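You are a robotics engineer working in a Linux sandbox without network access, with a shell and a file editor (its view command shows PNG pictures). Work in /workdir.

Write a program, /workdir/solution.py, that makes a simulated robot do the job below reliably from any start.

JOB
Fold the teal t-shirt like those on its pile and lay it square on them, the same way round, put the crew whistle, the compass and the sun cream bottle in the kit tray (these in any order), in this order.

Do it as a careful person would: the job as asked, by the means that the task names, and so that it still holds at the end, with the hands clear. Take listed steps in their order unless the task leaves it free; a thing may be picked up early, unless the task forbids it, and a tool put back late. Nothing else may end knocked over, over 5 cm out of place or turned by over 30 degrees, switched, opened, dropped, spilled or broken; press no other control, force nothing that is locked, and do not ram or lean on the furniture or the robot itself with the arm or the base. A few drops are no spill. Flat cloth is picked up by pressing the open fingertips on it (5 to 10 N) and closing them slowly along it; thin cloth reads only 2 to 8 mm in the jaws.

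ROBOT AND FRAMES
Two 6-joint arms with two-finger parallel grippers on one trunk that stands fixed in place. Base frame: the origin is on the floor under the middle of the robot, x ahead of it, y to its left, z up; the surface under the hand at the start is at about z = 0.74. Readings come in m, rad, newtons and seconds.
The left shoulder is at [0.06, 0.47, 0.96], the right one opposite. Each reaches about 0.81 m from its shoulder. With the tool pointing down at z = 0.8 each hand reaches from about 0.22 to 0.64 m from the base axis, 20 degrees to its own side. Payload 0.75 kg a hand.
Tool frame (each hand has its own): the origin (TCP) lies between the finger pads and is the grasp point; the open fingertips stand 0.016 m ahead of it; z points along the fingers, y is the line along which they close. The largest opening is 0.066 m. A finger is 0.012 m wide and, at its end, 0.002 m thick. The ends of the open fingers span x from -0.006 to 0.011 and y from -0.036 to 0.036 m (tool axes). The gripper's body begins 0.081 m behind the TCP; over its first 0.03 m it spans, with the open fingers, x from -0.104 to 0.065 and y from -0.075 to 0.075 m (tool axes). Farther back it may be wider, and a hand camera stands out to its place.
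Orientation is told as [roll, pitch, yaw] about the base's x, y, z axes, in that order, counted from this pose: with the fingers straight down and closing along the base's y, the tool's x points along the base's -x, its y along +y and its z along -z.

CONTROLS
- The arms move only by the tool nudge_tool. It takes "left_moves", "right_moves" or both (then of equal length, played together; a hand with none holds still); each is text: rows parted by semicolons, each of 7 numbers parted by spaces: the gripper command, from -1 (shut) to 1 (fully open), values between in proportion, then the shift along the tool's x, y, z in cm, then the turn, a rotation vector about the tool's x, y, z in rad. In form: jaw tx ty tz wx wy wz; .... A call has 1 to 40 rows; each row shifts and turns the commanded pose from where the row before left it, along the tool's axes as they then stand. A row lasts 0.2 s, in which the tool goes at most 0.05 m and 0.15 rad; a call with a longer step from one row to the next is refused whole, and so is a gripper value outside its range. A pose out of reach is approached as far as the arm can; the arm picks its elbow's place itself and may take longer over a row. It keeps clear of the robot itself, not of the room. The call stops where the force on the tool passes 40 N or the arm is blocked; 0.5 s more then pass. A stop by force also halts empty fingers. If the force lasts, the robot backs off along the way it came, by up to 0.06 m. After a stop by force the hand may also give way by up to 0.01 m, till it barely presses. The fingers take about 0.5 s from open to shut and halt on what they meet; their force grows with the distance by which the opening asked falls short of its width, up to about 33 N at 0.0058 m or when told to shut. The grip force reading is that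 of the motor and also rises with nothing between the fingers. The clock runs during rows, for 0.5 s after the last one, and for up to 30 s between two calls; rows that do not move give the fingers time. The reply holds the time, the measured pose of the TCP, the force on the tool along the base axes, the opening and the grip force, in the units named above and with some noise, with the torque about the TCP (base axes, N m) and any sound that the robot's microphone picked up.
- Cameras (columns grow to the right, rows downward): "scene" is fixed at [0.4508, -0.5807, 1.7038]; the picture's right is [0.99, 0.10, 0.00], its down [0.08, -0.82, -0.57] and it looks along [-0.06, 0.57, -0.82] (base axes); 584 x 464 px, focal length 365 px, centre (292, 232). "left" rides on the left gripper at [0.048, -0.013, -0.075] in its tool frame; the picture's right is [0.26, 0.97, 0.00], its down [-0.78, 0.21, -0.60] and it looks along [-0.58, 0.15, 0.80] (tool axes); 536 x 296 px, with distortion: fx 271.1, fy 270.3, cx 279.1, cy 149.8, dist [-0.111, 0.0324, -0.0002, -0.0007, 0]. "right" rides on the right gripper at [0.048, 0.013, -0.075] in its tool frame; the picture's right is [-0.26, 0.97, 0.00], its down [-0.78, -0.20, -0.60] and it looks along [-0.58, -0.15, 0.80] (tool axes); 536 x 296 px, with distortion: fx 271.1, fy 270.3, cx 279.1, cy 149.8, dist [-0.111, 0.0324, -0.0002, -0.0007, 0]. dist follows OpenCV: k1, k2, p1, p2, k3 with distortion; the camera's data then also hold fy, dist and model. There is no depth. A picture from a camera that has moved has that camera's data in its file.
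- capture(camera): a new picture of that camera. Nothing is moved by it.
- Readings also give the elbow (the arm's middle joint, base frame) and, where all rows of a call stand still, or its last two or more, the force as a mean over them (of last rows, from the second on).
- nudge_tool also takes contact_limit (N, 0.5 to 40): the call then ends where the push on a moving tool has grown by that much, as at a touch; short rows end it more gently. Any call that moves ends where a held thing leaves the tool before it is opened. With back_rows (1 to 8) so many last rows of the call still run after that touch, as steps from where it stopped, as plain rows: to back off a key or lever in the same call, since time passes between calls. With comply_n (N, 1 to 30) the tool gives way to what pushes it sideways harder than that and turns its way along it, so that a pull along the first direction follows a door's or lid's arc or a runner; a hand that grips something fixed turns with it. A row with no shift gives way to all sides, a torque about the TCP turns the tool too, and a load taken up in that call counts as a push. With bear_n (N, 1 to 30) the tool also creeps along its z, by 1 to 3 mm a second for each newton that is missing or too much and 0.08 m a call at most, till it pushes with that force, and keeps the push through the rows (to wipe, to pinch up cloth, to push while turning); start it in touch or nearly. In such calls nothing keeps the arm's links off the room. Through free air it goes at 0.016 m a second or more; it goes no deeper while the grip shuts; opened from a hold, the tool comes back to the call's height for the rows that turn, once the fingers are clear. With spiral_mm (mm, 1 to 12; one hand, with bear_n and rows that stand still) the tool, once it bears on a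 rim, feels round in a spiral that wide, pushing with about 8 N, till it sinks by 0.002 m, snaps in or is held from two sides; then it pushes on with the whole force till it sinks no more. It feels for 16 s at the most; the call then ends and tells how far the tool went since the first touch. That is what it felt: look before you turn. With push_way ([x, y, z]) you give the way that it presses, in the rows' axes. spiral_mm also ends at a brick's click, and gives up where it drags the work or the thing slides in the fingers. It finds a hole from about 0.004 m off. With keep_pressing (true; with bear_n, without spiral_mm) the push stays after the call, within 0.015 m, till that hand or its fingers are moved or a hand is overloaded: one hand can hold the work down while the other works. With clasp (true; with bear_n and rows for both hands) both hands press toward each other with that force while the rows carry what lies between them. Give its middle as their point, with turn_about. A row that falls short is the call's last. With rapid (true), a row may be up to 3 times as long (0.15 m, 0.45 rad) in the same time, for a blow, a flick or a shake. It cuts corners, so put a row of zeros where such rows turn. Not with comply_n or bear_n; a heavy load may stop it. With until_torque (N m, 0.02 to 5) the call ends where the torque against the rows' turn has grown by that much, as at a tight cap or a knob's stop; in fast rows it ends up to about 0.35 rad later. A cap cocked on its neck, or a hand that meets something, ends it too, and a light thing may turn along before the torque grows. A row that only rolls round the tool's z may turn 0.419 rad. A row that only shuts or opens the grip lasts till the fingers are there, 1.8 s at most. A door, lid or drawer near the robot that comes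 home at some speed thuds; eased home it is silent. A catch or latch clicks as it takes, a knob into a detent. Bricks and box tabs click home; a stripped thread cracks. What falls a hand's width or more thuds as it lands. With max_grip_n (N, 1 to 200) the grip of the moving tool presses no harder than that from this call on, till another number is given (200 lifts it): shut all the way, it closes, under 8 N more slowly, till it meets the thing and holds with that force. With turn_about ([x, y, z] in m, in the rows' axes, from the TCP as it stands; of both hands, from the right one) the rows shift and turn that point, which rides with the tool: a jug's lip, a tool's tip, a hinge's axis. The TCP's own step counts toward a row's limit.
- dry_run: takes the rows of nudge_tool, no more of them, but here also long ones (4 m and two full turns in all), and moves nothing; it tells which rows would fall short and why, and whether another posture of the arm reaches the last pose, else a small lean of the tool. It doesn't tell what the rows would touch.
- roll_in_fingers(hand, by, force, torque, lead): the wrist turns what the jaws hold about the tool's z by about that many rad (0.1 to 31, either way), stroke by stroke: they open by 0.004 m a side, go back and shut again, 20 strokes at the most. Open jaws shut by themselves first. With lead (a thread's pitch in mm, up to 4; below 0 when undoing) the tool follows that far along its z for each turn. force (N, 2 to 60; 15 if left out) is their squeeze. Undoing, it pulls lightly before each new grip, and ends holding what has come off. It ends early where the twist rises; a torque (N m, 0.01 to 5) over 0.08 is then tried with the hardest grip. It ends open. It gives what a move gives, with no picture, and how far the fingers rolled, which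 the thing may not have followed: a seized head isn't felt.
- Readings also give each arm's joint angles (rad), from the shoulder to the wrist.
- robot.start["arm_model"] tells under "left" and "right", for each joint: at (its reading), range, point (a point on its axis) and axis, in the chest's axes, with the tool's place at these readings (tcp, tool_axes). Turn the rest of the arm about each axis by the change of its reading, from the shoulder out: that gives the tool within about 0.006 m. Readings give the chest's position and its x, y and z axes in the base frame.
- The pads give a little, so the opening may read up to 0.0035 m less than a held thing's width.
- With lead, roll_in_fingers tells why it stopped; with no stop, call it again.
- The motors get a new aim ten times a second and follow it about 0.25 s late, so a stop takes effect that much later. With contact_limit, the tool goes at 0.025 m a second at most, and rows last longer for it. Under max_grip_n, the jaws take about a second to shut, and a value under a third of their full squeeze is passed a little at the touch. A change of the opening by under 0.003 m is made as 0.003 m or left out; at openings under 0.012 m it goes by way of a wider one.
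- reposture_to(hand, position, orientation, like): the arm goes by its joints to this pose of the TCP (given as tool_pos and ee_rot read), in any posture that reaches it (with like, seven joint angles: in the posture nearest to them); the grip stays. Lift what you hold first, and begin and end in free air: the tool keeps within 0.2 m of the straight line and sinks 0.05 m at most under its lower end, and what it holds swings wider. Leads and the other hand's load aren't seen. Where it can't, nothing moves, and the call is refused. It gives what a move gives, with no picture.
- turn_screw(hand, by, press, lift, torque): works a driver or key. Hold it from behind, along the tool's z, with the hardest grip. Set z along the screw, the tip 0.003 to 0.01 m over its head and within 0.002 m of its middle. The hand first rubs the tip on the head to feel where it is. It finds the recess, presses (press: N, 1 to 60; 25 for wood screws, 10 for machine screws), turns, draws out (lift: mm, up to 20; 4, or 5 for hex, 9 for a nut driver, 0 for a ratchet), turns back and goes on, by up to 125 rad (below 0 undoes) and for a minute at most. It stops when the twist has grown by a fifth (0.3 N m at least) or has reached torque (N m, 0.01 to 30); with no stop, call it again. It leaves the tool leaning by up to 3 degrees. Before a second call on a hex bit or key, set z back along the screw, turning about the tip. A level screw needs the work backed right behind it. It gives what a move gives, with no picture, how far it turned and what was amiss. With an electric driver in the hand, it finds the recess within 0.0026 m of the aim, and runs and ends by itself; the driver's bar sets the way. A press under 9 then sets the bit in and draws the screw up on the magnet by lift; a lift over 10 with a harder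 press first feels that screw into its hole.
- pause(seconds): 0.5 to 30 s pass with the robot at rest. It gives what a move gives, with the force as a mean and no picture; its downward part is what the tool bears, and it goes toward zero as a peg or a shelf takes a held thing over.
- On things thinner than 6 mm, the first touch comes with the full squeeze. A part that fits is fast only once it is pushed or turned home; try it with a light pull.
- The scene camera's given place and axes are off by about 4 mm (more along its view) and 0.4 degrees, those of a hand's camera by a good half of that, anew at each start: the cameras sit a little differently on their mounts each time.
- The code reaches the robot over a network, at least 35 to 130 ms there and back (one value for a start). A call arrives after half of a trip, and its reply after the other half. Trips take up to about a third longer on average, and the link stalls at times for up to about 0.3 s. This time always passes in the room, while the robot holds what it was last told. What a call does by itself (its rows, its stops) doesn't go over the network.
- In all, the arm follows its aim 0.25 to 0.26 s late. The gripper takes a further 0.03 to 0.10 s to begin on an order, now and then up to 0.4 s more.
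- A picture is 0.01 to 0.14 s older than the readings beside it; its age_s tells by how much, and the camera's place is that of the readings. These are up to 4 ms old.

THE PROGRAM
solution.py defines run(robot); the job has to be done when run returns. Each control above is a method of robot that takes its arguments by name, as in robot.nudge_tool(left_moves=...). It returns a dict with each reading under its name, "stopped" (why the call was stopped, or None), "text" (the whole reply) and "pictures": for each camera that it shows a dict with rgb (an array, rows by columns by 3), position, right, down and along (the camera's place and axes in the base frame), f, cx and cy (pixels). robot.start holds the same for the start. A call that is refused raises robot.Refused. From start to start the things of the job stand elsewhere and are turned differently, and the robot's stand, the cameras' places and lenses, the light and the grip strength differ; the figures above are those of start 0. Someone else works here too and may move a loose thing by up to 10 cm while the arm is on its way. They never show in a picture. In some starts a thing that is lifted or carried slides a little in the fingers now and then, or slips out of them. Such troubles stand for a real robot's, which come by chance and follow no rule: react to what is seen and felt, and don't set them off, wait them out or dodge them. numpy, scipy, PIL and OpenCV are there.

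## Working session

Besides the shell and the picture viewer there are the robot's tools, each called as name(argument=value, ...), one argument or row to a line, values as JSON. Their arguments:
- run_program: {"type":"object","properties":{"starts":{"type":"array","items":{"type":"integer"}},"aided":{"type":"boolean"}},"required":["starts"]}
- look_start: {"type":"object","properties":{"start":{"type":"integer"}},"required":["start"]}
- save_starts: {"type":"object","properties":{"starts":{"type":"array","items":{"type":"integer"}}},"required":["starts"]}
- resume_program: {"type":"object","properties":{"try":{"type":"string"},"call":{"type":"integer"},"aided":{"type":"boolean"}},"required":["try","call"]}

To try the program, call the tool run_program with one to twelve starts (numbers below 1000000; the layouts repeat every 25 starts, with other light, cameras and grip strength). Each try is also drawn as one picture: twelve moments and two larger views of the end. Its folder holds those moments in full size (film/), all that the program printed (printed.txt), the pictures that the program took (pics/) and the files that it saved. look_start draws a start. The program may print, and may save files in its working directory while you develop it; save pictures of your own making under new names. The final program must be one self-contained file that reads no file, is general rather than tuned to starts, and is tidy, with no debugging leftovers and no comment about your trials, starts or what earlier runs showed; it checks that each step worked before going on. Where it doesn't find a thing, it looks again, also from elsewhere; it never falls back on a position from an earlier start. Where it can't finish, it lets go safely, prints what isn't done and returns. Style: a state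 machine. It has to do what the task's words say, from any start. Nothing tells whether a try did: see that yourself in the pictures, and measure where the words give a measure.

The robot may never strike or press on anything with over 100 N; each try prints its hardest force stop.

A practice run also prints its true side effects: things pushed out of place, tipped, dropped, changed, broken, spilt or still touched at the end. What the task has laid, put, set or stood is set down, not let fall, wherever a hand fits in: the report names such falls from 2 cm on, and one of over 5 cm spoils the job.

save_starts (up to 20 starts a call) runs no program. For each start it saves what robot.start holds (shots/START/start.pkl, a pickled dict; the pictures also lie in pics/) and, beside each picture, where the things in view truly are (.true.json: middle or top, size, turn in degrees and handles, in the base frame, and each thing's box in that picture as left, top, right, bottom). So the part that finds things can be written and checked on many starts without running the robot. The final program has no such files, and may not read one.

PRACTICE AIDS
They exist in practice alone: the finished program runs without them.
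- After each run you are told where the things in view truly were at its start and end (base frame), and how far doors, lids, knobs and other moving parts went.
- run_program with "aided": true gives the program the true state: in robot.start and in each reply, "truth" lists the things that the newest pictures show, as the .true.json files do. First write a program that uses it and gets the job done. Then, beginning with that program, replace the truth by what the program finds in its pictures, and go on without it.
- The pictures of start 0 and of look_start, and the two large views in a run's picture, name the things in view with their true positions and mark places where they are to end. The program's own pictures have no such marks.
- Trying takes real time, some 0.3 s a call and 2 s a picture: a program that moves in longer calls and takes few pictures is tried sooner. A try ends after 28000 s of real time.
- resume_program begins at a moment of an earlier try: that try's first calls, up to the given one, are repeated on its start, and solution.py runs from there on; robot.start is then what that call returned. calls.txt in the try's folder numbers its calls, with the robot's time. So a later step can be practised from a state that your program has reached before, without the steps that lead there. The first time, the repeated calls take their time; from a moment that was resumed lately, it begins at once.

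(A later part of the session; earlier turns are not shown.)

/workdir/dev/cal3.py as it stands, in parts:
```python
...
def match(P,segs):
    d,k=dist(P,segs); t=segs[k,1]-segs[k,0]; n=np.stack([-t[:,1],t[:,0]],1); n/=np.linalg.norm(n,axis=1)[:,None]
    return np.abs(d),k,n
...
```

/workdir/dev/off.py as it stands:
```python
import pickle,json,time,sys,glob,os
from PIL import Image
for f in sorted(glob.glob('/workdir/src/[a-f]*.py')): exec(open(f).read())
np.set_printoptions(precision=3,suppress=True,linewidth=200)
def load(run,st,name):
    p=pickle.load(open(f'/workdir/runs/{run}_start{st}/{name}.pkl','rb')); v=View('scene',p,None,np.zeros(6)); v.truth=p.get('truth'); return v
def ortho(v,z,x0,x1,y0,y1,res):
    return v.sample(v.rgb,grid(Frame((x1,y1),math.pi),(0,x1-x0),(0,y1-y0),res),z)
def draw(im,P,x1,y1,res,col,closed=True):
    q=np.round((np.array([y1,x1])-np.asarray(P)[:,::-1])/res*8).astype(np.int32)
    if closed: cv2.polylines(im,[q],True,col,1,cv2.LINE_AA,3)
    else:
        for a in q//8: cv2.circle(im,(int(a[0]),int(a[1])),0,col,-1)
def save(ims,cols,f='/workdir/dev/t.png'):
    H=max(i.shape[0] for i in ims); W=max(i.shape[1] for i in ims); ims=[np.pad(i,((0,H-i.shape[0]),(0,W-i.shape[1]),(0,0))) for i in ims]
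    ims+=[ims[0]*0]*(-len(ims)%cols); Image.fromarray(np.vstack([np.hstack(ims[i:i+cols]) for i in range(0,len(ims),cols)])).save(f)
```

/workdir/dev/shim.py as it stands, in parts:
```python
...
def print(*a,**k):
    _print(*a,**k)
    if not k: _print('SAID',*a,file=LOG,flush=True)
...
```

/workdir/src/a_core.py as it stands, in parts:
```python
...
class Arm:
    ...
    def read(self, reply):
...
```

View /workdir/dev/t.png

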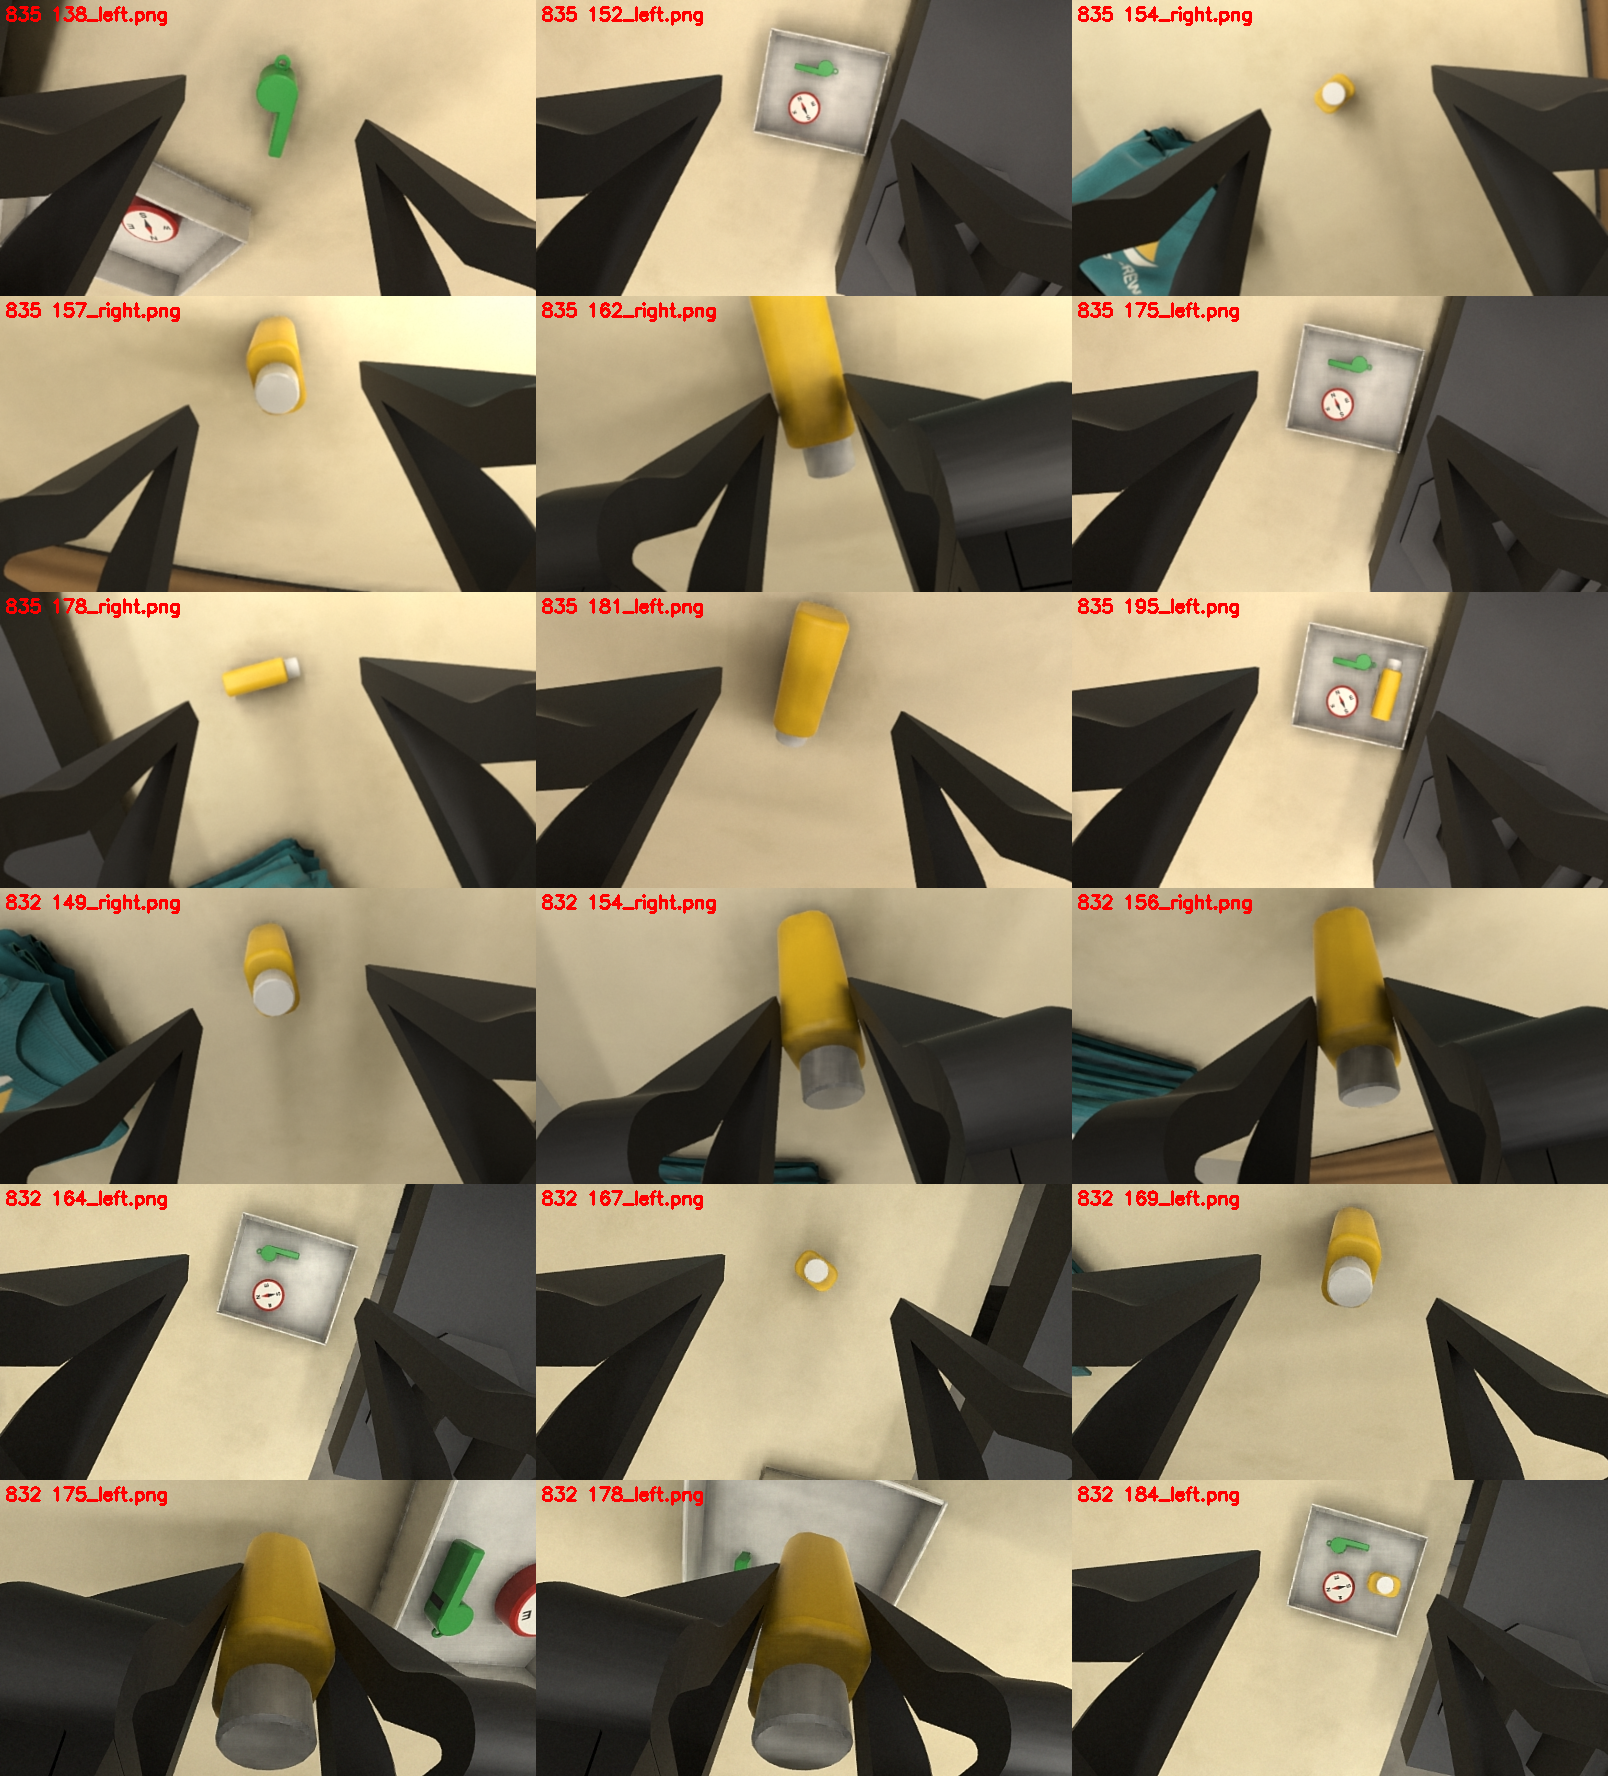

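run_program(
  starts=[842,843,844,845,846,847,848,849,850,851,852,853],
  aided=false,
)

```text
start 842: the program ran to its end; ended at 331 s after 193 calls; force stops 0; side effects: none; picture: runs/057_start842/film.png
truly, at the start (base frame, m): teal t-shirt middle [0.461, 0.05, 0.742], its own corners (two of the hem, then the upper outer ends) [[0.229, -0.117, 0.742], [0.23, 0.216, 0.742], [0.576, 0.302, 0.743], [0.576, -0.203, 0.743]], the middle of its top edge [0.664, 0.05, 0.742], 100% lying open; crew whistle middle [0.526, 0.451, 0.75], turned 164.0 degrees; kit tray top [0.316, 0.355, 0.744], turned -83.0 degrees; compass middle [0.292, 0.576, 0.749], turned -165.0 degrees; sun cream bottle middle [0.54, -0.305, 0.783], turned -29.0 degrees; kit tray middle [0.316, 0.355, 0.757], turned -83.0 degrees; folded teal t-shirt middle [0.348, -0.291, 0.771], turned -93.0 degrees; folded teal t-shirt middle [0.347, -0.29, 0.75], turned -95.0 degrees
truly, at the end (base frame, m): teal t-shirt middle [0.345, -0.289, 0.795], its own corners (two of the hem, then the upper outer ends) [[0.434, -0.271, 0.791], [0.427, -0.317, 0.792], [0.376, -0.269, 0.789], [0.369, -0.335, 0.796]], the middle of its top edge [0.452, -0.305, 0.783], 28% lying open; crew whistle middle [0.285, 0.288, 0.755], turned -179.0 degrees; kit tray top [0.263, 0.32, 0.744], turned -91.0 degrees; compass middle [0.279, 0.351, 0.753], turned 104.0 degrees; sun cream bottle middle [0.225, 0.325, 0.787], turned 0.0 degrees; kit tray middle [0.263, 0.32, 0.757], turned -91.0 degrees; folded teal t-shirt middle [0.348, -0.291, 0.771], turned -93.0 degrees; folded teal t-shirt middle [0.347, -0.29, 0.75], turned -95.0 degrees
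pick_up: the fingers missed the compass
put_in_tray: the whistle slipped from the fingers
The job is done.

start 843: the program ran to its end; ended at 301 s after 167 calls; force stops 0; side effects: none; picture: runs/057_start843/film.png
truly, at the start (base frame, m): teal t-shirt middle [0.411, 0.0, 0.742], its own corners (two of the hem, then the upper outer ends) [[0.18, -0.167, 0.742], [0.18, 0.166, 0.742], [0.526, 0.252, 0.743], [0.526, -0.252, 0.743]], the middle of its top edge [0.614, 0.0, 0.742], 100% lying open; crew whistle middle [0.587, 0.303, 0.75], turned 105.0 degrees; kit tray top [0.313, 0.386, 0.744], turned -81.0 degrees; compass middle [0.325, 0.589, 0.749], turned 21.0 degrees; sun cream bottle middle [0.534, -0.298, 0.783], turned -43.0 degrees; kit tray middle [0.313, 0.386, 0.757], turned -81.0 degrees; folded teal t-shirt middle [0.305, -0.382, 0.771], turned -89.0 degrees; folded teal t-shirt middle [0.303, -0.38, 0.75], turned -92.0 degrees
truly, at the end (base frame, m): teal t-shirt middle [0.3, -0.376, 0.795], its own corners (two of the hem, then the upper outer ends) [[0.386, -0.35, 0.791], [0.382, -0.388, 0.793], [0.333, -0.339, 0.791], [0.322, -0.428, 0.795]], the middle of its top edge [0.404, -0.368, 0.788], 26% lying open; crew whistle middle [0.337, 0.348, 0.754], turned -167.0 degrees; kit tray top [0.313, 0.385, 0.744], turned -82.0 degrees; compass middle [0.327, 0.415, 0.753], turned -60.0 degrees; sun cream bottle middle [0.285, 0.378, 0.787], turned 9.0 degrees; folded teal t-shirt middle [0.305, -0.382, 0.771], turned -89.0 degrees; kit tray middle [0.313, 0.385, 0.757], turned -82.0 degrees; folded teal t-shirt middle [0.303, -0.38, 0.75], turned -92.0 degrees
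The job is done.

start 844: the program ran to its end; ended at 298 s after 170 calls; force stops 0; side effects: none; picture: runs/057_start844/film.png
truly, at the start (base frame, m): teal t-shirt middle [0.461, 0.05, 0.742], its own corners (two of the hem, then the upper outer ends) [[0.229, -0.117, 0.742], [0.23, 0.216, 0.742], [0.576, 0.302, 0.743], [0.576, -0.203, 0.743]], the middle of its top edge [0.664, 0.05, 0.742], 100% lying open; crew whistle middle [0.378, 0.521, 0.75], turned -171.0 degrees; kit tray top [0.339, 0.381, 0.744], turned -110.0 degrees; compass middle [0.302, 0.588, 0.749], turned -1.0 degrees; sun cream bottle middle [0.699, -0.309, 0.783], turned -34.0 degrees; kit tray middle [0.339, 0.381, 0.757], turned -110.0 degrees; folded teal t-shirt middle [0.402, -0.342, 0.771], turned -106.0 degrees; folded teal t-shirt middle [0.401, -0.339, 0.75], turned -109.0 degrees
truly, at the end (base frame, m): teal t-shirt middle [0.394, -0.347, 0.795], its own corners (two of the hem, then the upper outer ends) [[0.464, -0.339, 0.791], [0.446, -0.385, 0.791], [0.425, -0.367, 0.787], [0.403, -0.378, 0.798]], the middle of its top edge [0.506, -0.379, 0.783], 28% lying open; crew whistle middle [0.349, 0.342, 0.754], turned 160.0 degrees; kit tray top [0.339, 0.381, 0.744], turned -110.0 degrees; compass middle [0.368, 0.404, 0.753], turned 69.0 degrees; sun cream bottle middle [0.306, 0.395, 0.787], turned -19.0 degrees; kit tray middle [0.339, 0.381, 0.757], turned -110.0 degrees; folded teal t-shirt middle [0.402, -0.342, 0.771], turned -106.0 degrees; folded teal t-shirt middle [0.401, -0.339, 0.75], turned -109.0 degrees
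The job is done.

start 845: the program ran to its end; ended at 287 s after 170 calls; force stops 0; side effects: none; picture: runs/057_start845/film.png
truly, at the start (base frame, m): teal t-shirt middle [0.461, -0.05, 0.742], its own corners (two of the hem, then the upper outer ends) [[0.229, -0.217, 0.742], [0.23, 0.116, 0.742], [0.576, 0.202, 0.743], [0.576, -0.303, 0.743]], the middle of its top edge [0.664, -0.05, 0.742], 100% lying open; crew whistle middle [0.281, 0.403, 0.75], turned 14.0 degrees; kit tray top [0.525, 0.41, 0.744], turned 168.0 degrees; compass middle [0.383, 0.48, 0.749], turned 83.0 degrees; sun cream bottle middle [0.638, -0.316, 0.783], turned 172.0 degrees; kit tray middle [0.525, 0.41, 0.757], turned 168.0 degrees
truly, at the end (base frame, m): teal t-shirt middle [0.405, -0.44, 0.795], its own corners (two of the hem, then the upper outer ends) [[0.491, -0.433, 0.792], [0.479, -0.466, 0.791], [0.436, -0.401, 0.795], [0.432, -0.46, 0.789]], the middle of its top edge [0.519, -0.462, 0.783], 27% lying open; crew whistle middle [0.539, 0.371, 0.754], turned -17.0 degrees; kit tray top [0.525, 0.41, 0.744], turned 167.0 degrees; compass middle [0.55, 0.442, 0.753], turned 155.0 degrees; sun cream bottle middle [0.484, 0.422, 0.787], turned 165.0 degrees; folded teal t-shirt middle [0.416, -0.439, 0.771], turned -93.0 degrees; folded teal t-shirt middle [0.414, -0.439, 0.75], turned -96.0 degrees; kit tray middle [0.525, 0.41, 0.757], turned 167.0 degrees
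The job is done.

start 846: the program ran to its end; ended at 289 s after 159 calls; force stops 0; side effects: none; picture: runs/057_start846/film.png
truly, at the start (base frame, m): teal t-shirt middle [0.411, 0.05, 0.742], its own corners (two of the hem, then the upper outer ends) [[0.18, -0.117, 0.742], [0.18, 0.216, 0.742], [0.526, 0.302, 0.743], [0.526, -0.202, 0.743]], the middle of its top edge [0.614, 0.05, 0.742], 100% lying open; crew whistle middle [0.483, 0.526, 0.75], turned 106.0 degrees; kit tray top [0.389, 0.394, 0.744], turned -92.0 degrees; compass middle [0.284, 0.582, 0.749], turned 115.0 degrees; sun cream bottle middle [0.55, -0.385, 0.783], turned -133.0 degrees; kit tray middle [0.389, 0.394, 0.757], turned -92.0 degrees; folded teal t-shirt middle [0.292, -0.297, 0.771], turned -93.0 degrees; folded teal t-shirt middle [0.291, -0.297, 0.75], turned -96.0 degrees
truly, at the end (base frame, m): teal t-shirt middle [0.288, -0.297, 0.796], its own corners (two of the hem, then the upper outer ends) [[0.361, -0.287, 0.791], [0.357, -0.32, 0.795], [0.34, -0.285, 0.79], [0.312, -0.307, 0.801]], the middle of its top edge [0.401, -0.308, 0.783], 26% lying open; crew whistle middle [0.408, 0.357, 0.754], turned 180.0 degrees; kit tray top [0.389, 0.394, 0.744], turned -92.0 degrees; compass middle [0.408, 0.42, 0.753], turned 26.0 degrees; sun cream bottle middle [0.352, 0.393, 0.787], turned -180.0 degrees; kit tray middle [0.389, 0.394, 0.757], turned -92.0 degrees; folded teal t-shirt middle [0.292, -0.297, 0.771], turned -93.0 degrees; folded teal t-shirt middle [0.291, -0.297, 0.75], turned -96.0 degrees
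The job is done.

start 847: the program ran to its end; ended at 279 s after 155 calls; force stops 0; side effects: none; picture: runs/057_start847/film.png
truly, at the start (base frame, m): teal t-shirt middle [0.461, 0.05, 0.742], its own corners (two of the hem, then the upper outer ends) [[0.23, -0.117, 0.742], [0.23, 0.216, 0.742], [0.576, 0.302, 0.743], [0.576, -0.202, 0.743]], the middle of its top edge [0.664, 0.05, 0.742], 100% lying open; crew whistle middle [0.502, 0.585, 0.75], turned -115.0 degrees; kit tray top [0.411, 0.405, 0.744], turned 18.0 degrees; compass middle [0.257, 0.337, 0.749], turned -85.0 degrees; sun cream bottle middle [0.673, -0.413, 0.783], turned -166.0 degrees; kit tray middle [0.411, 0.405, 0.757], turned 18.0 degrees; folded teal t-shirt middle [0.415, -0.336, 0.771], turned -79.0 degrees; folded teal t-shirt middle [0.414, -0.326, 0.75], turned -82.0 degrees
truly, at the end (base frame, m): teal t-shirt middle [0.404, -0.345, 0.794], its own corners (two of the hem, then the upper outer ends) [[0.476, -0.305, 0.79], [0.485, -0.353, 0.797], [0.43, -0.321, 0.787], [0.441, -0.381, 0.799]], the middle of its top edge [0.513, -0.335, 0.788], 28% lying open; crew whistle middle [0.441, 0.376, 0.754], turned -159.0 degrees; kit tray top [0.411, 0.405, 0.744], turned 18.0 degrees; compass middle [0.418, 0.435, 0.753], turned -156.0 degrees; sun cream bottle middle [0.38, 0.395, 0.787], turned -159.0 degrees; kit tray middle [0.411, 0.405, 0.757], turned 18.0 degrees; folded teal t-shirt middle [0.415, -0.336, 0.771], turned -79.0 degrees; folded teal t-shirt middle [0.414, -0.326, 0.75], turned -82.0 degrees
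The job is done.

start 848: the program ran to its end; ended at 168 s after 100 calls; force stops 0; side effects: none; picture: runs/057_start848/film.png
truly, at the start (base frame, m): teal t-shirt middle [0.461, 0.05, 0.742], its own corners (two of the hem, then the upper outer ends) [[0.229, -0.117, 0.742], [0.23, 0.216, 0.742], [0.576, 0.302, 0.743], [0.576, -0.203, 0.743]], the middle of its top edge [0.664, 0.05, 0.742], 100% lying open; crew whistle middle [0.408, 0.544, 0.75], turned 62.0 degrees; kit tray top [0.547, 0.456, 0.744], turned -11.0 degrees; compass middle [0.262, 0.3, 0.749], turned -105.0 degrees; sun cream bottle middle [0.513, -0.271, 0.783], turned -86.0 degrees; kit tray middle [0.547, 0.456, 0.757], turned -11.0 degrees; folded teal t-shirt middle [0.331, -0.296, 0.771], turned -90.0 degrees; folded teal t-shirt middle [0.329, -0.294, 0.75], turned -93.0 degrees
truly, at the end (base frame, m): teal t-shirt middle [0.322, -0.255, 0.788], its own corners (two of the hem, then the upper outer ends) [[0.336, -0.108, 0.752], [0.351, -0.134, 0.754], [0.366, -0.248, 0.788], [0.35, -0.339, 0.79]], the middle of its top edge [0.426, -0.287, 0.784], 32% lying open; crew whistle middle [0.408, 0.544, 0.75], turned 62.0 degrees; kit tray top [0.547, 0.456, 0.744], turned -11.0 degrees; compass middle [0.262, 0.3, 0.749], turned -105.0 degrees; sun cream bottle middle [0.513, -0.271, 0.783], turned -86.0 degrees; folded teal t-shirt middle [0.331, -0.296, 0.771], turned -90.0 degrees; folded teal t-shirt middle [0.329, -0.294, 0.75], turned -93.0 degrees; kit tray middle [0.547, 0.456, 0.757], turned -11.0 degrees
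check_stack: the shirt has not come onto the pile
Not done: the t-shirt is not folded square onto its pile; the compass is not in the kit tray; the whistle is not in the kit tray; the sun cream bottle is not in the kit tray

start 849: the program ran to its end; ended at 280 s after 158 calls; force stops 0; side effects: none; picture: runs/057_start849/film.png
truly, at the start (base frame, m): teal t-shirt middle [0.461, 0.05, 0.742], its own corners (two of the hem, then the upper outer ends) [[0.229, -0.117, 0.742], [0.23, 0.216, 0.742], [0.576, 0.302, 0.743], [0.576, -0.203, 0.743]], the middle of its top edge [0.664, 0.05, 0.742], 100% lying open; crew whistle middle [0.468, 0.525, 0.75], turned 134.0 degrees; kit tray top [0.311, 0.341, 0.744], turned -83.0 degrees; compass middle [0.368, 0.592, 0.749], turned -78.0 degrees; sun cream bottle middle [0.605, -0.25, 0.783], turned -171.0 degrees; kit tray middle [0.311, 0.341, 0.757], turned -83.0 degrees; folded teal t-shirt middle [0.376, -0.319, 0.771], turned -98.0 degrees; folded teal t-shirt middle [0.374, -0.321, 0.75], turned -101.0 degrees
truly, at the end (base frame, m): teal t-shirt middle [0.37, -0.314, 0.795], its own corners (two of the hem, then the upper outer ends) [[0.467, -0.303, 0.792], [0.453, -0.349, 0.791], [0.406, -0.321, 0.788], [0.377, -0.354, 0.794]], the middle of its top edge [0.475, -0.327, 0.788], 26% lying open; crew whistle middle [0.33, 0.304, 0.754], turned -174.0 degrees; kit tray top [0.312, 0.336, 0.744], turned -84.0 degrees; compass middle [0.325, 0.369, 0.753], turned -158.0 degrees; sun cream bottle middle [0.271, 0.334, 0.787], turned -175.0 degrees; kit tray middle [0.312, 0.336, 0.757], turned -84.0 degrees; folded teal t-shirt middle [0.376, -0.319, 0.771], turned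 -98.0 degrees; folded teal t-shirt middle [0.374, -0.321, 0.75], turned -101.0 degrees
The job is done.

start 850: the program ran to its end; ended at 299 s after 171 calls; force stops 0; side effects: none; picture: runs/057_start850/film.png
truly, at the start (base frame, m): teal t-shirt middle [0.461, 0.05, 0.742], its own corners (two of the hem, then the upper outer ends) [[0.23, -0.117, 0.742], [0.23, 0.216, 0.742], [0.576, 0.302, 0.743], [0.576, -0.202, 0.743]], the middle of its top edge [0.664, 0.05, 0.742], 100% lying open; crew whistle middle [0.37, 0.589, 0.75], turned -113.0 degrees; kit tray top [0.375, 0.354, 0.744], turned -97.0 degrees; compass middle [0.272, 0.612, 0.749], turned 41.0 degrees; sun cream bottle middle [0.575, -0.423, 0.783], turned 8.0 degrees; kit tray middle [0.375, 0.354, 0.757], turned -97.0 degrees; folded teal t-shirt middle [0.389, -0.347, 0.771], turned -77.0 degrees; folded teal t-shirt middle [0.388, -0.338, 0.75], turned -79.0 degrees
truly, at the end (base frame, m): teal t-shirt middle [0.385, -0.352, 0.794], its own corners (two of the hem, then the upper outer ends) [[0.453, -0.316, 0.791], [0.457, -0.361, 0.79], [0.423, -0.323, 0.789], [0.419, -0.384, 0.794]], the middle of its top edge [0.499, -0.328, 0.783], 29% lying open; crew whistle middle [0.394, 0.319, 0.754], turned 174.0 degrees; kit tray top [0.374, 0.36, 0.744], turned -95.0 degrees; compass middle [0.398, 0.384, 0.753], turned 136.0 degrees; sun cream bottle middle [0.338, 0.364, 0.787], turned -6.0 degrees; folded teal t-shirt middle [0.389, -0.347, 0.771], turned -77.0 degrees; kit tray middle [0.374, 0.36, 0.757], turned -95.0 degrees; folded teal t-shirt middle [0.388, -0.338, 0.75], turned -79.0 degrees
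pick_up: the fingers missed the compass
The job is done.

start 851: the program ran to its end; ended at 296 s after 181 calls; force stops 0; side effects: none; picture: runs/057_start851/film.png
truly, at the start (base frame, m): teal t-shirt middle [0.461, 0.05, 0.742], its own corners (two of the hem, then the upper outer ends) [[0.229, -0.117, 0.742], [0.23, 0.216, 0.742], [0.576, 0.302, 0.743], [0.576, -0.203, 0.743]], the middle of its top edge [0.664, 0.05, 0.742], 100% lying open; crew whistle middle [0.237, 0.548, 0.75], turned -21.0 degrees; kit tray top [0.319, 0.339, 0.744], turned -88.0 degrees; compass middle [0.388, 0.487, 0.749], turned 152.0 degrees; sun cream bottle middle [0.611, -0.25, 0.783], turned -87.0 degrees; kit tray middle [0.319, 0.339, 0.757], turned -88.0 degrees; folded teal t-shirt middle [0.337, -0.302, 0.771], turned -91.0 degrees; folded teal t-shirt middle [0.336, -0.301, 0.75], turned -94.0 degrees
truly, at the end (base frame, m): teal t-shirt middle [0.323, -0.303, 0.795], its own corners (two of the hem, then the upper outer ends) [[0.404, -0.274, 0.793], [0.398, -0.326, 0.793], [0.366, -0.28, 0.79], [0.357, -0.342, 0.799]], the middle of its top edge [0.435, -0.307, 0.783], 27% lying open; crew whistle middle [0.345, 0.309, 0.754], turned 4.0 degrees; kit tray top [0.319, 0.339, 0.744], turned -88.0 degrees; compass middle [0.337, 0.372, 0.753], turned 72.0 degrees; sun cream bottle middle [0.282, 0.34, 0.787], turned 5.0 degrees; kit tray middle [0.319, 0.339, 0.757], turned -88.0 degrees; folded teal t-shirt middle [0.337, -0.304, 0.771], turned -91.0 degrees; folded teal t-shirt middle [0.336, -0.301, 0.75], turned -94.0 degrees
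pick_up: the fingers missed the compass
The job is done.

start 852: the program ran to its end; ended at 271 s after 155 calls; force stops 0; side effects: none; picture: runs/057_start852/film.png
truly, at the start (base frame, m): teal t-shirt middle [0.461, 0.05, 0.742], its own corners (two of the hem, then the upper outer ends) [[0.229, -0.117, 0.742], [0.23, 0.216, 0.742], [0.576, 0.302, 0.743], [0.576, -0.203, 0.743]], the middle of its top edge [0.664, 0.05, 0.742], 100% lying open; crew whistle middle [0.455, 0.477, 0.75], turned 179.0 degrees; kit tray top [0.309, 0.404, 0.744], turned -83.0 degrees; compass middle [0.462, 0.535, 0.749], turned -172.0 degrees; sun cream bottle middle [0.626, -0.336, 0.783], turned 150.0 degrees; kit tray middle [0.309, 0.404, 0.757], turned -83.0 degrees; folded teal t-shirt middle [0.367, -0.329, 0.771], turned -104.0 degrees
truly, at the end (base frame, m): teal t-shirt middle [0.357, -0.327, 0.795], its own corners (two of the hem, then the upper outer ends) [[0.457, -0.322, 0.791], [0.446, -0.367, 0.795], [0.378, -0.333, 0.791], [0.352, -0.335, 0.794]], the middle of its top edge [0.459, -0.359, 0.794], 26% lying open; crew whistle middle [0.331, 0.365, 0.754], turned -172.0 degrees; kit tray top [0.309, 0.402, 0.744], turned -83.0 degrees; compass middle [0.329, 0.432, 0.753], turned 149.0 degrees; sun cream bottle middle [0.277, 0.398, 0.787], turned -173.0 degrees; kit tray middle [0.309, 0.402, 0.757], turned -83.0 degrees; folded teal t-shirt middle [0.366, -0.332, 0.771], turned -104.0 degrees; folded teal t-shirt middle [0.365, -0.328, 0.75], turned -107.0 degrees
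The job is done.

start 853: the program ran to its end; ended at 272 s after 158 calls; force stops 0; side effects: none; picture: runs/057_start853/film.png
truly, at the start (base frame, m): teal t-shirt middle [0.461, 0.05, 0.742], its own corners (two of the hem, then the upper outer ends) [[0.23, -0.117, 0.742], [0.23, 0.216, 0.742], [0.576, 0.302, 0.743], [0.576, -0.202, 0.743]], the middle of its top edge [0.664, 0.05, 0.742], 100% lying open; crew whistle middle [0.507, 0.326, 0.75], turned 82.0 degrees; compass middle [0.321, 0.532, 0.749], turned 176.0 degrees; sun cream bottle middle [0.547, -0.288, 0.783], turned -130.0 degrees; kit tray middle [0.343, 0.382, 0.757], turned -59.0 degrees; folded teal t-shirt middle [0.346, -0.318, 0.771], turned -88.0 degrees; folded teal t-shirt middle [0.345, -0.314, 0.75], turned -91.0 degrees
truly, at the end (base frame, m): teal t-shirt middle [0.337, -0.327, 0.796], its own corners (two of the hem, then the upper outer ends) [[0.428, -0.292, 0.793], [0.421, -0.324, 0.795], [0.379, -0.325, 0.79], [0.362, -0.374, 0.794]], the middle of its top edge [0.442, -0.313, 0.784], 24% lying open; crew whistle middle [0.38, 0.364, 0.754], turned 31.0 degrees; kit tray top [0.343, 0.382, 0.744], turned -59.0 degrees; compass middle [0.345, 0.414, 0.753], turned 117.0 degrees; sun cream bottle middle [0.31, 0.361, 0.787], turned -153.0 degrees; kit tray middle [0.343, 0.382, 0.757], turned -59.0 degrees; folded teal t-shirt middle [0.346, -0.319, 0.771], turned -88.0 degrees; folded teal t-shirt middle [0.345, -0.315, 0.75], turned -91.0 degrees
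The job is done.
```

```bash
cd /workdir && python3 dev/stacks.py 057; cp dev/t.png dev/t2.png; cat dev/stages.py; ls runs/057_start848/pics | grep png; sed -n 70,100p runs/057_start848/calls.txt
```

```text
import sys,glob,json,re
exec(open('/workdir/dev/off.py').read())
ims=[]
def view(f):
    p=json.load(open(f[:-4]+'.json')); p['rgb']=np.array(Image.open(f).convert('RGB'))
    return View('scene',p,None,np.zeros(6))
for a in sys.argv[1:]:
    run,st=a.split(':')
    vs=[view(f) for f in sorted(glob.glob(f'/workdir/runs/{run}_start{st}/pics/*_right.png'))]
    pk=[v for v in vs if v.position[2]>1.14 and v.position[1]>-0.15]; pl=[v for v in vs if v.position[2]>1.165 and v.position[1]<-0.15]
    for v,z in ((pk[0],0.755),(pk[-1],0.755),(pl[-1],0.79)):
        c=v.on_level([(279,80)],z)[0]
        im=ortho(v,z,c[0]-0.17,c[0]+0.17,c[1]-0.17,c[1]+0.17,0.00085).copy(); cv2.putText(im,st,(4,16),0,0.6,(0,0,0),2); ims.append(im)
ims=[ims[3*i+j] for j in range(3) for i in range(len(ims)//3)]
save(ims,len(ims)//3)
000_left.png
000_right.png
000_scene.png
002_scene.png
004_left.png
005_right.png
008_left.png
009_right.png
011_left.png
012_right.png
015_left.png
016_right.png
039_left.png
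040_right.png
060_left.png
062_right.png
077_right.png
080_right.png
082_right.png
096_right.png
098_right.png
110_right.png
113_right.png
70 113.4 s nudge_tool
71 122.1 s nudge_tool
72 123.8 s nudge_tool
73 124.8 s nudge_tool
74 126.4 s nudge_tool
75 130.3 s nudge_tool
76 133.1 s nudge_tool
77 133.2 s capture
78 135.8 s nudge_tool
79 135.8 s capture
80 139.8 s nudge_tool
81 140.6 s nudge_tool
82 142.4 s nudge_tool
83 143.2 s nudge_tool
84 145.1 s nudge_tool
85 150.9 s nudge_tool
86 151.9 s nudge_tool
87 153.7 s nudge_tool
88 157.1 s nudge_tool
89 157.1 s capture
90 159.3 s nudge_tool
91 159.4 s capture
92 160.4 s nudge_tool
93 161.2 s nudge_tool
94 161.9 s nudge_tool
95 162.7 s nudge_tool
96 163.7 s nudge_tool
97 164.4 s nudge_tool
98 165.2 s nudge_tool
99 166.0 s nudge_tool
100 168.2 s nudge_tool
```

View /workdir/dev/t2.png

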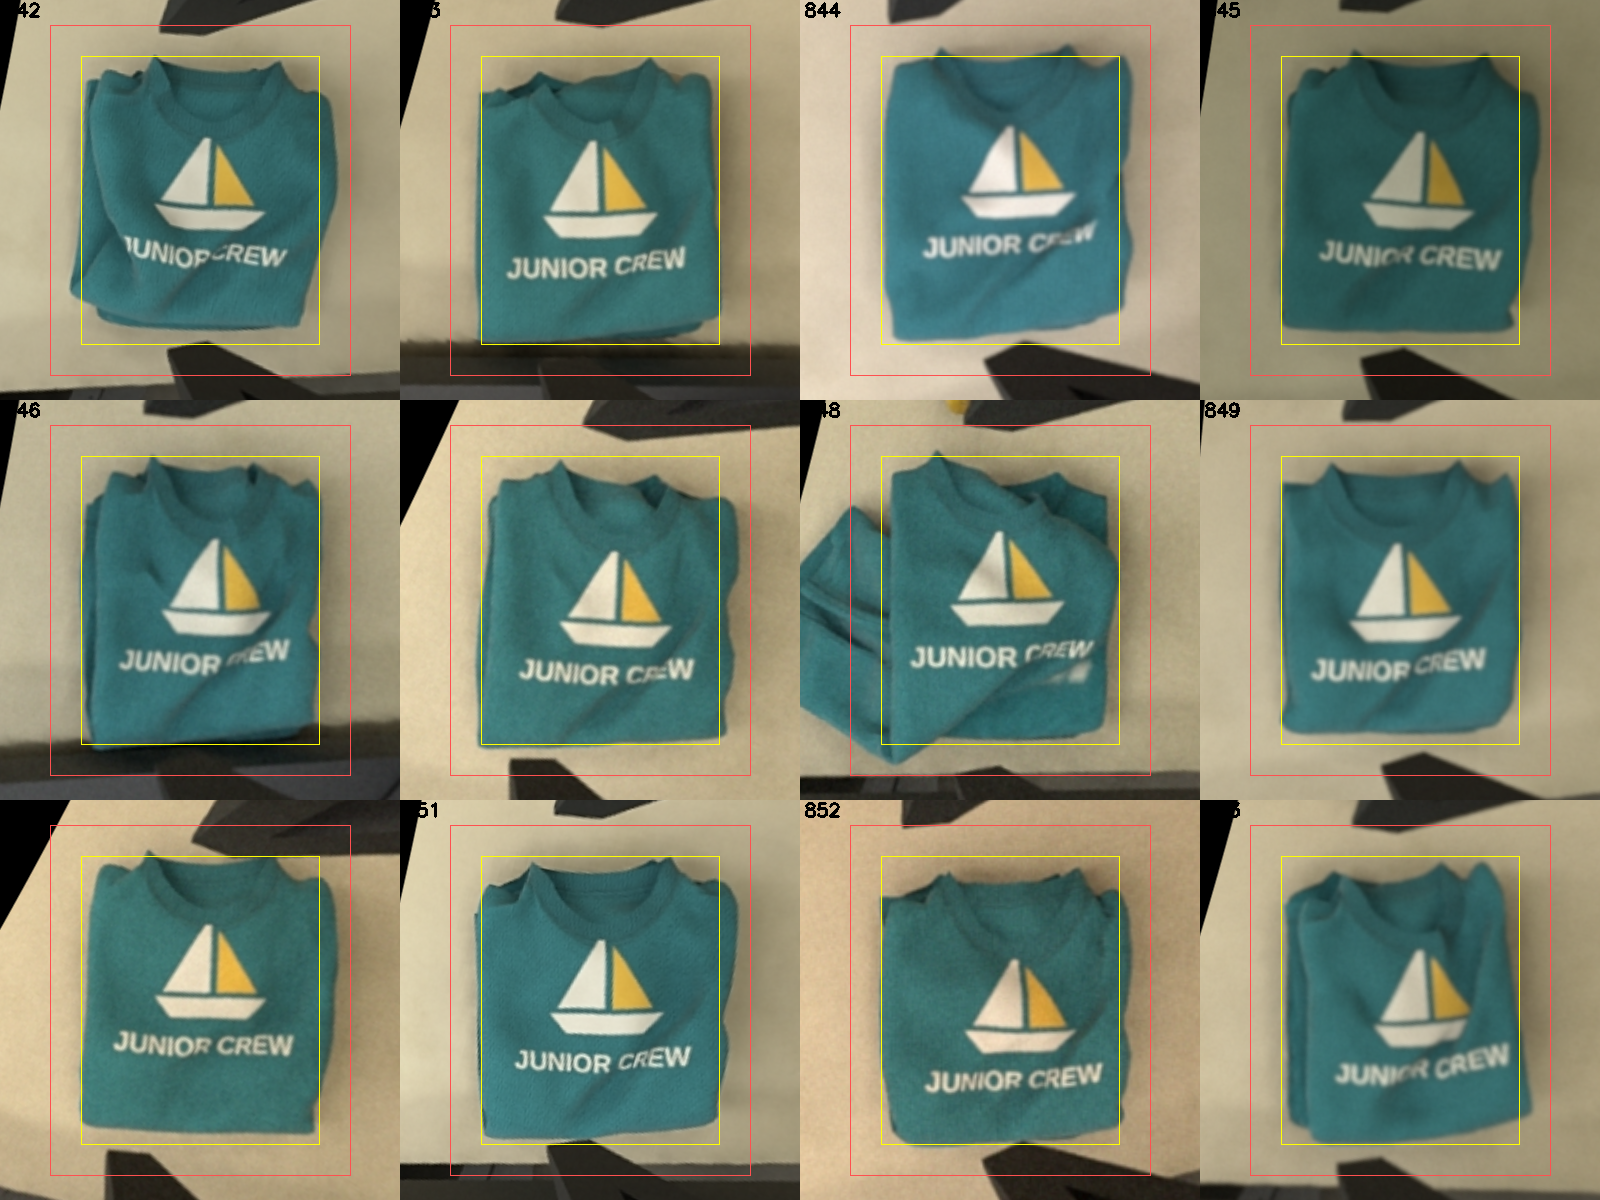

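View /workdir/runs/057_start848/film.png

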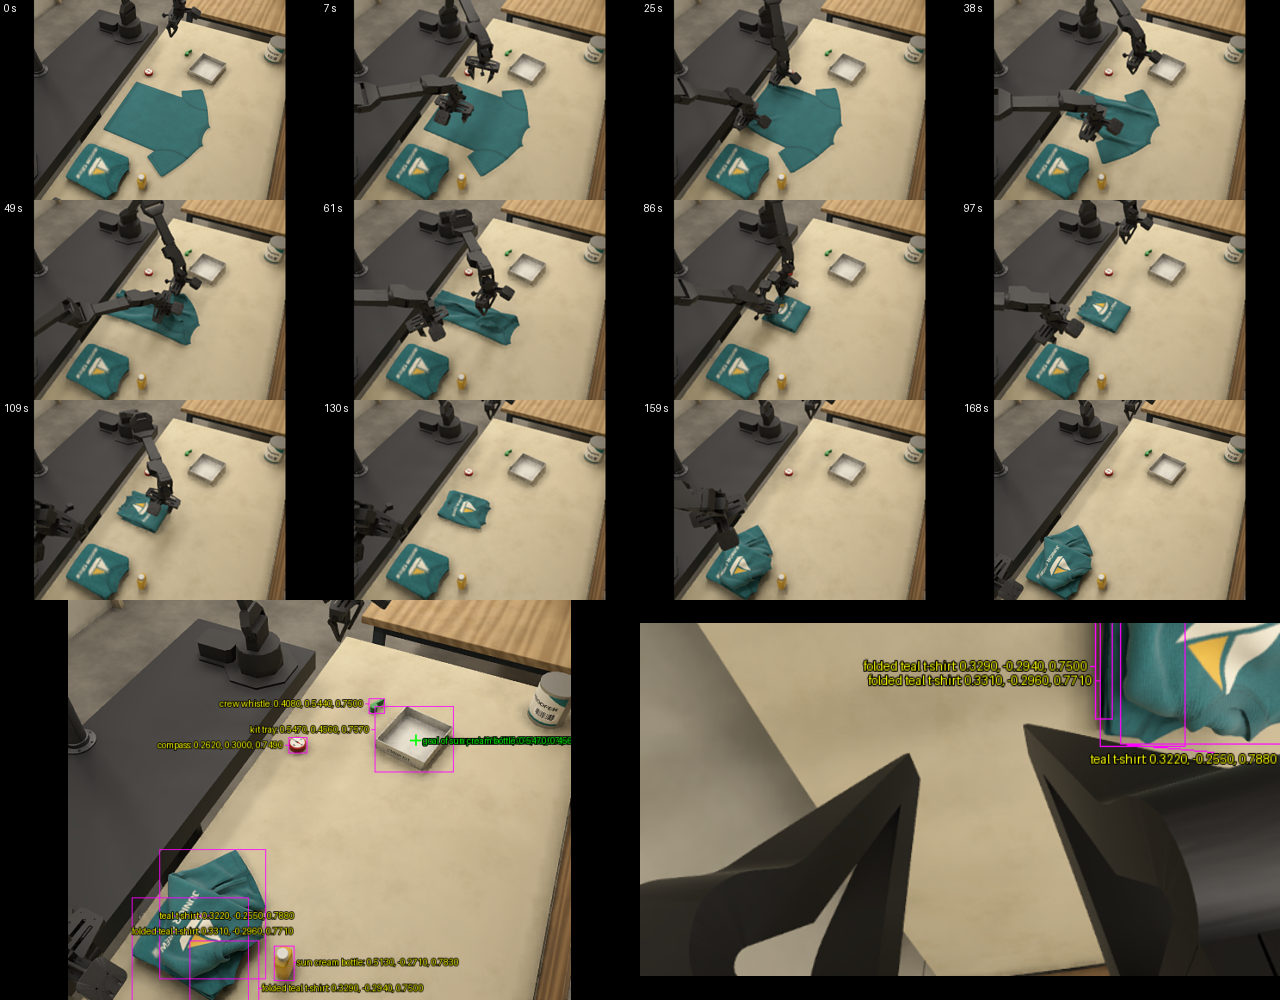

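View /workdir/runs/057_start842/film.png

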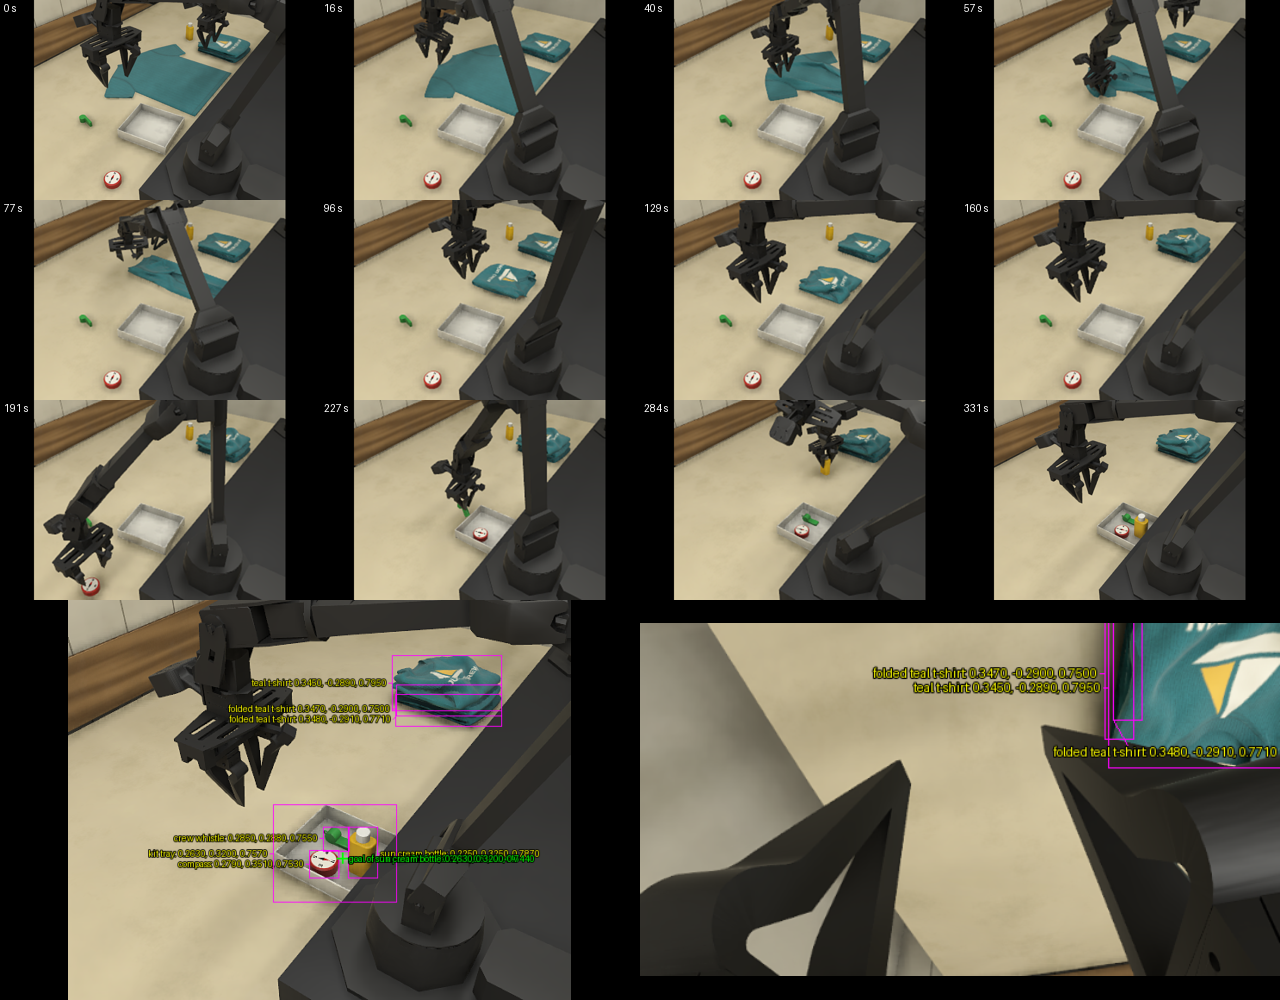

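```bash
cd /workdir && for f in runs/0{4,5}*_start*/log.txt; do python3 - "$f" <<'E'
import sys,re
f=sys.argv[1]; L=open(f).read().split('\n')
on=False; out=[]
for l in L:
    if l.startswith('STATE'): on=l.startswith('STATE stack')
    if on:
        m=re.match(r'(\w+)\s+c\d+.* r \[(.*?)\].*F=\[(.*?)\] gap=([\d.]+)',l)
        if m and float(m.group(4))<0.02: out.append('%s:%.1f'%(m.group(1)[:5],1000*float(m.group(4))))
        if 'STACK' in l: out.append(l[-30:])
m=[re.search(r'\(([\d.e-]+)\), (\w+)',l) for l in L if 'STACK' in l]
if out: print(f[5:17],' '.join(out),[(round(float(x.group(1)),3),x.group(2)) for x in m if x])
E
done 2>&1 | tail -130
```

```text
040_start600 press:6.8 draw:3.4 [(0.077, 'np'), (0.104, 'np')]
040_start602 press:8.1 draw:7.3 [(0.031, 'np'), (0.024, 'np')]
040_start613 press:4.7 press:7.4 draw:4.3 [(0.032, 'np'), (0.033, 'np')]
040_start616 press:7.0 draw:6.5 [(0.017, 'np')]
040_start617 press:6.9 draw:6.6 [(0.011, 'np')]
041_start651 press:5.0 draw:4.9 [(0.087, 'True'), (0.098, 'True')]
041_start652 press:8.0 draw:7.2 [(0.011, 'True')]
041_start663 press:6.5 draw:5.3 [(0.019, 'True')]
041_start666 press:6.6 draw:6.5 [(0.013, 'True')]
041_start667 press:6.8 draw:6.4 [(0.013, 'True')]
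042_start651 press:6.0 draw:4.9 [(0.091, 'True'), (0.095, 'True')]
043_start651 press:16.0 press:7.8 press:7.0 press:7.0 press:7.0 []
044_start651 press:6.0 draw:5.0 []
045_start651 press:7.4 draw:6.9 []
046_start700 press:7.1 draw:6.8 [(0.014, 'True')]
046_start701 press:6.3 draw:6.0 [(0.012, 'True')]
046_start702 press:8.0 draw:7.6 [(0.019, 'True')]
046_start703 press:6.5 draw:6.1 [(0.012, 'True')]
046_start704 press:6.3 draw:6.3 [(0.014, 'True')]
046_start708 press:6.4 draw:6.1 [(0.022, 'True')]
046_start710 press:8.3 draw:7.8 [(0.014, 'True')]
046_start713 press:6.6 draw:6.3 [(0.019, 'True')]
046_start716 press:8.4 draw:7.8 [(0.022, 'True')]
046_start718 press:6.8 draw:6.4 [(0.01, 'True')]
046_start722 press:9.0 draw:5.8 [(0.033, 'True'), (0.034, 'True')]
046_start724 press:6.8 draw:6.5 [(0.019, 'True')]
047_start730 press:6.1 draw:6.0 [(0.015, 'True')]
047_start731 press:8.1 draw:7.3 [(0.007, 'True')]
047_start732 press:6.2 draw:6.0 [(0.016, 'True')]
047_start734 press:8.7 draw:8.1 [(0.019, 'True')]
047_start736 press:9.0 draw:8.1 [(0.007, 'True')]
047_start737 press:8.4 draw:5.0 [(0.017, 'True')]
047_start739 press:8.2 draw:7.7 [(0.009, 'True')]
047_start740 press:7.4 draw:7.1 [(0.01, 'True')]
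047_start742 press:8.6 draw:8.0 [(0.013, 'True')]
047_start744 press:7.7 draw:7.4 [(0.015, 'True')]
047_start745 press:7.9 draw:6.5 [(0.055, 'np'), (0.056, 'np')]
047_start746 press:7.4 draw:7.2 [(0.011, 'True')]
048_start732 press:7.4 draw:7.2 [(0.023, 'True')]
048_start736 press:7.5 draw:7.2 [(0.021, 'True')]
048_start740 press:7.7 draw:7.1 [(0.012, 'True')]
048_start745 press:6.8 draw:6.5 [(0.012, 'True')]
048_start750 press:8.2 draw:7.4 [(0.017, 'True')]
048_start751 press:7.0 draw:7.0 [(0.004, 'True')]
048_start753 press:6.3 draw:6.0 [(0.017, 'True')]
048_start768 press:6.9 draw:6.7 [(0.007, 'True')]
048_start770 press:6.3 draw:6.0 [(0.006, 'True')]
048_start771 press:7.2 draw:6.9 [(0.011, 'True')]
048_start773 press:7.7 draw:7.2 [(0.014, 'True')]
048_start795 press:9.0 draw:8.7 [(0.012, 'True')]
055_start732 press:8.0 draw:7.6 [(0.008, 'True')]
055_start736 press:7.0 draw:6.7 [(0.011, 'True')]
055_start740 press:8.4 draw:8.1 [(0.005, 'True')]
055_start773 press:8.4 draw:8.2 [(0.008, 'True')]
055_start800 press:6.1 draw:5.8 [(0.008, 'True')]
055_start819 press:7.2 draw:6.6 [(0.005, 'True')]
055_start824 press:8.7 draw:8.0 [(0.011, 'True')]
055_start825 press:6.8 draw:6.5 [(0.013, 'True')]
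055_start826 press:6.3 draw:6.0 [(0.008, 'True')]
055_start827 press:6.3 draw:6.1 [(0.019, 'True')]
055_start828 press:6.3 draw:5.9 [(0.009, 'True')]
055_start829 press:8.6 draw:7.7 [(0.015, 'True')]
```

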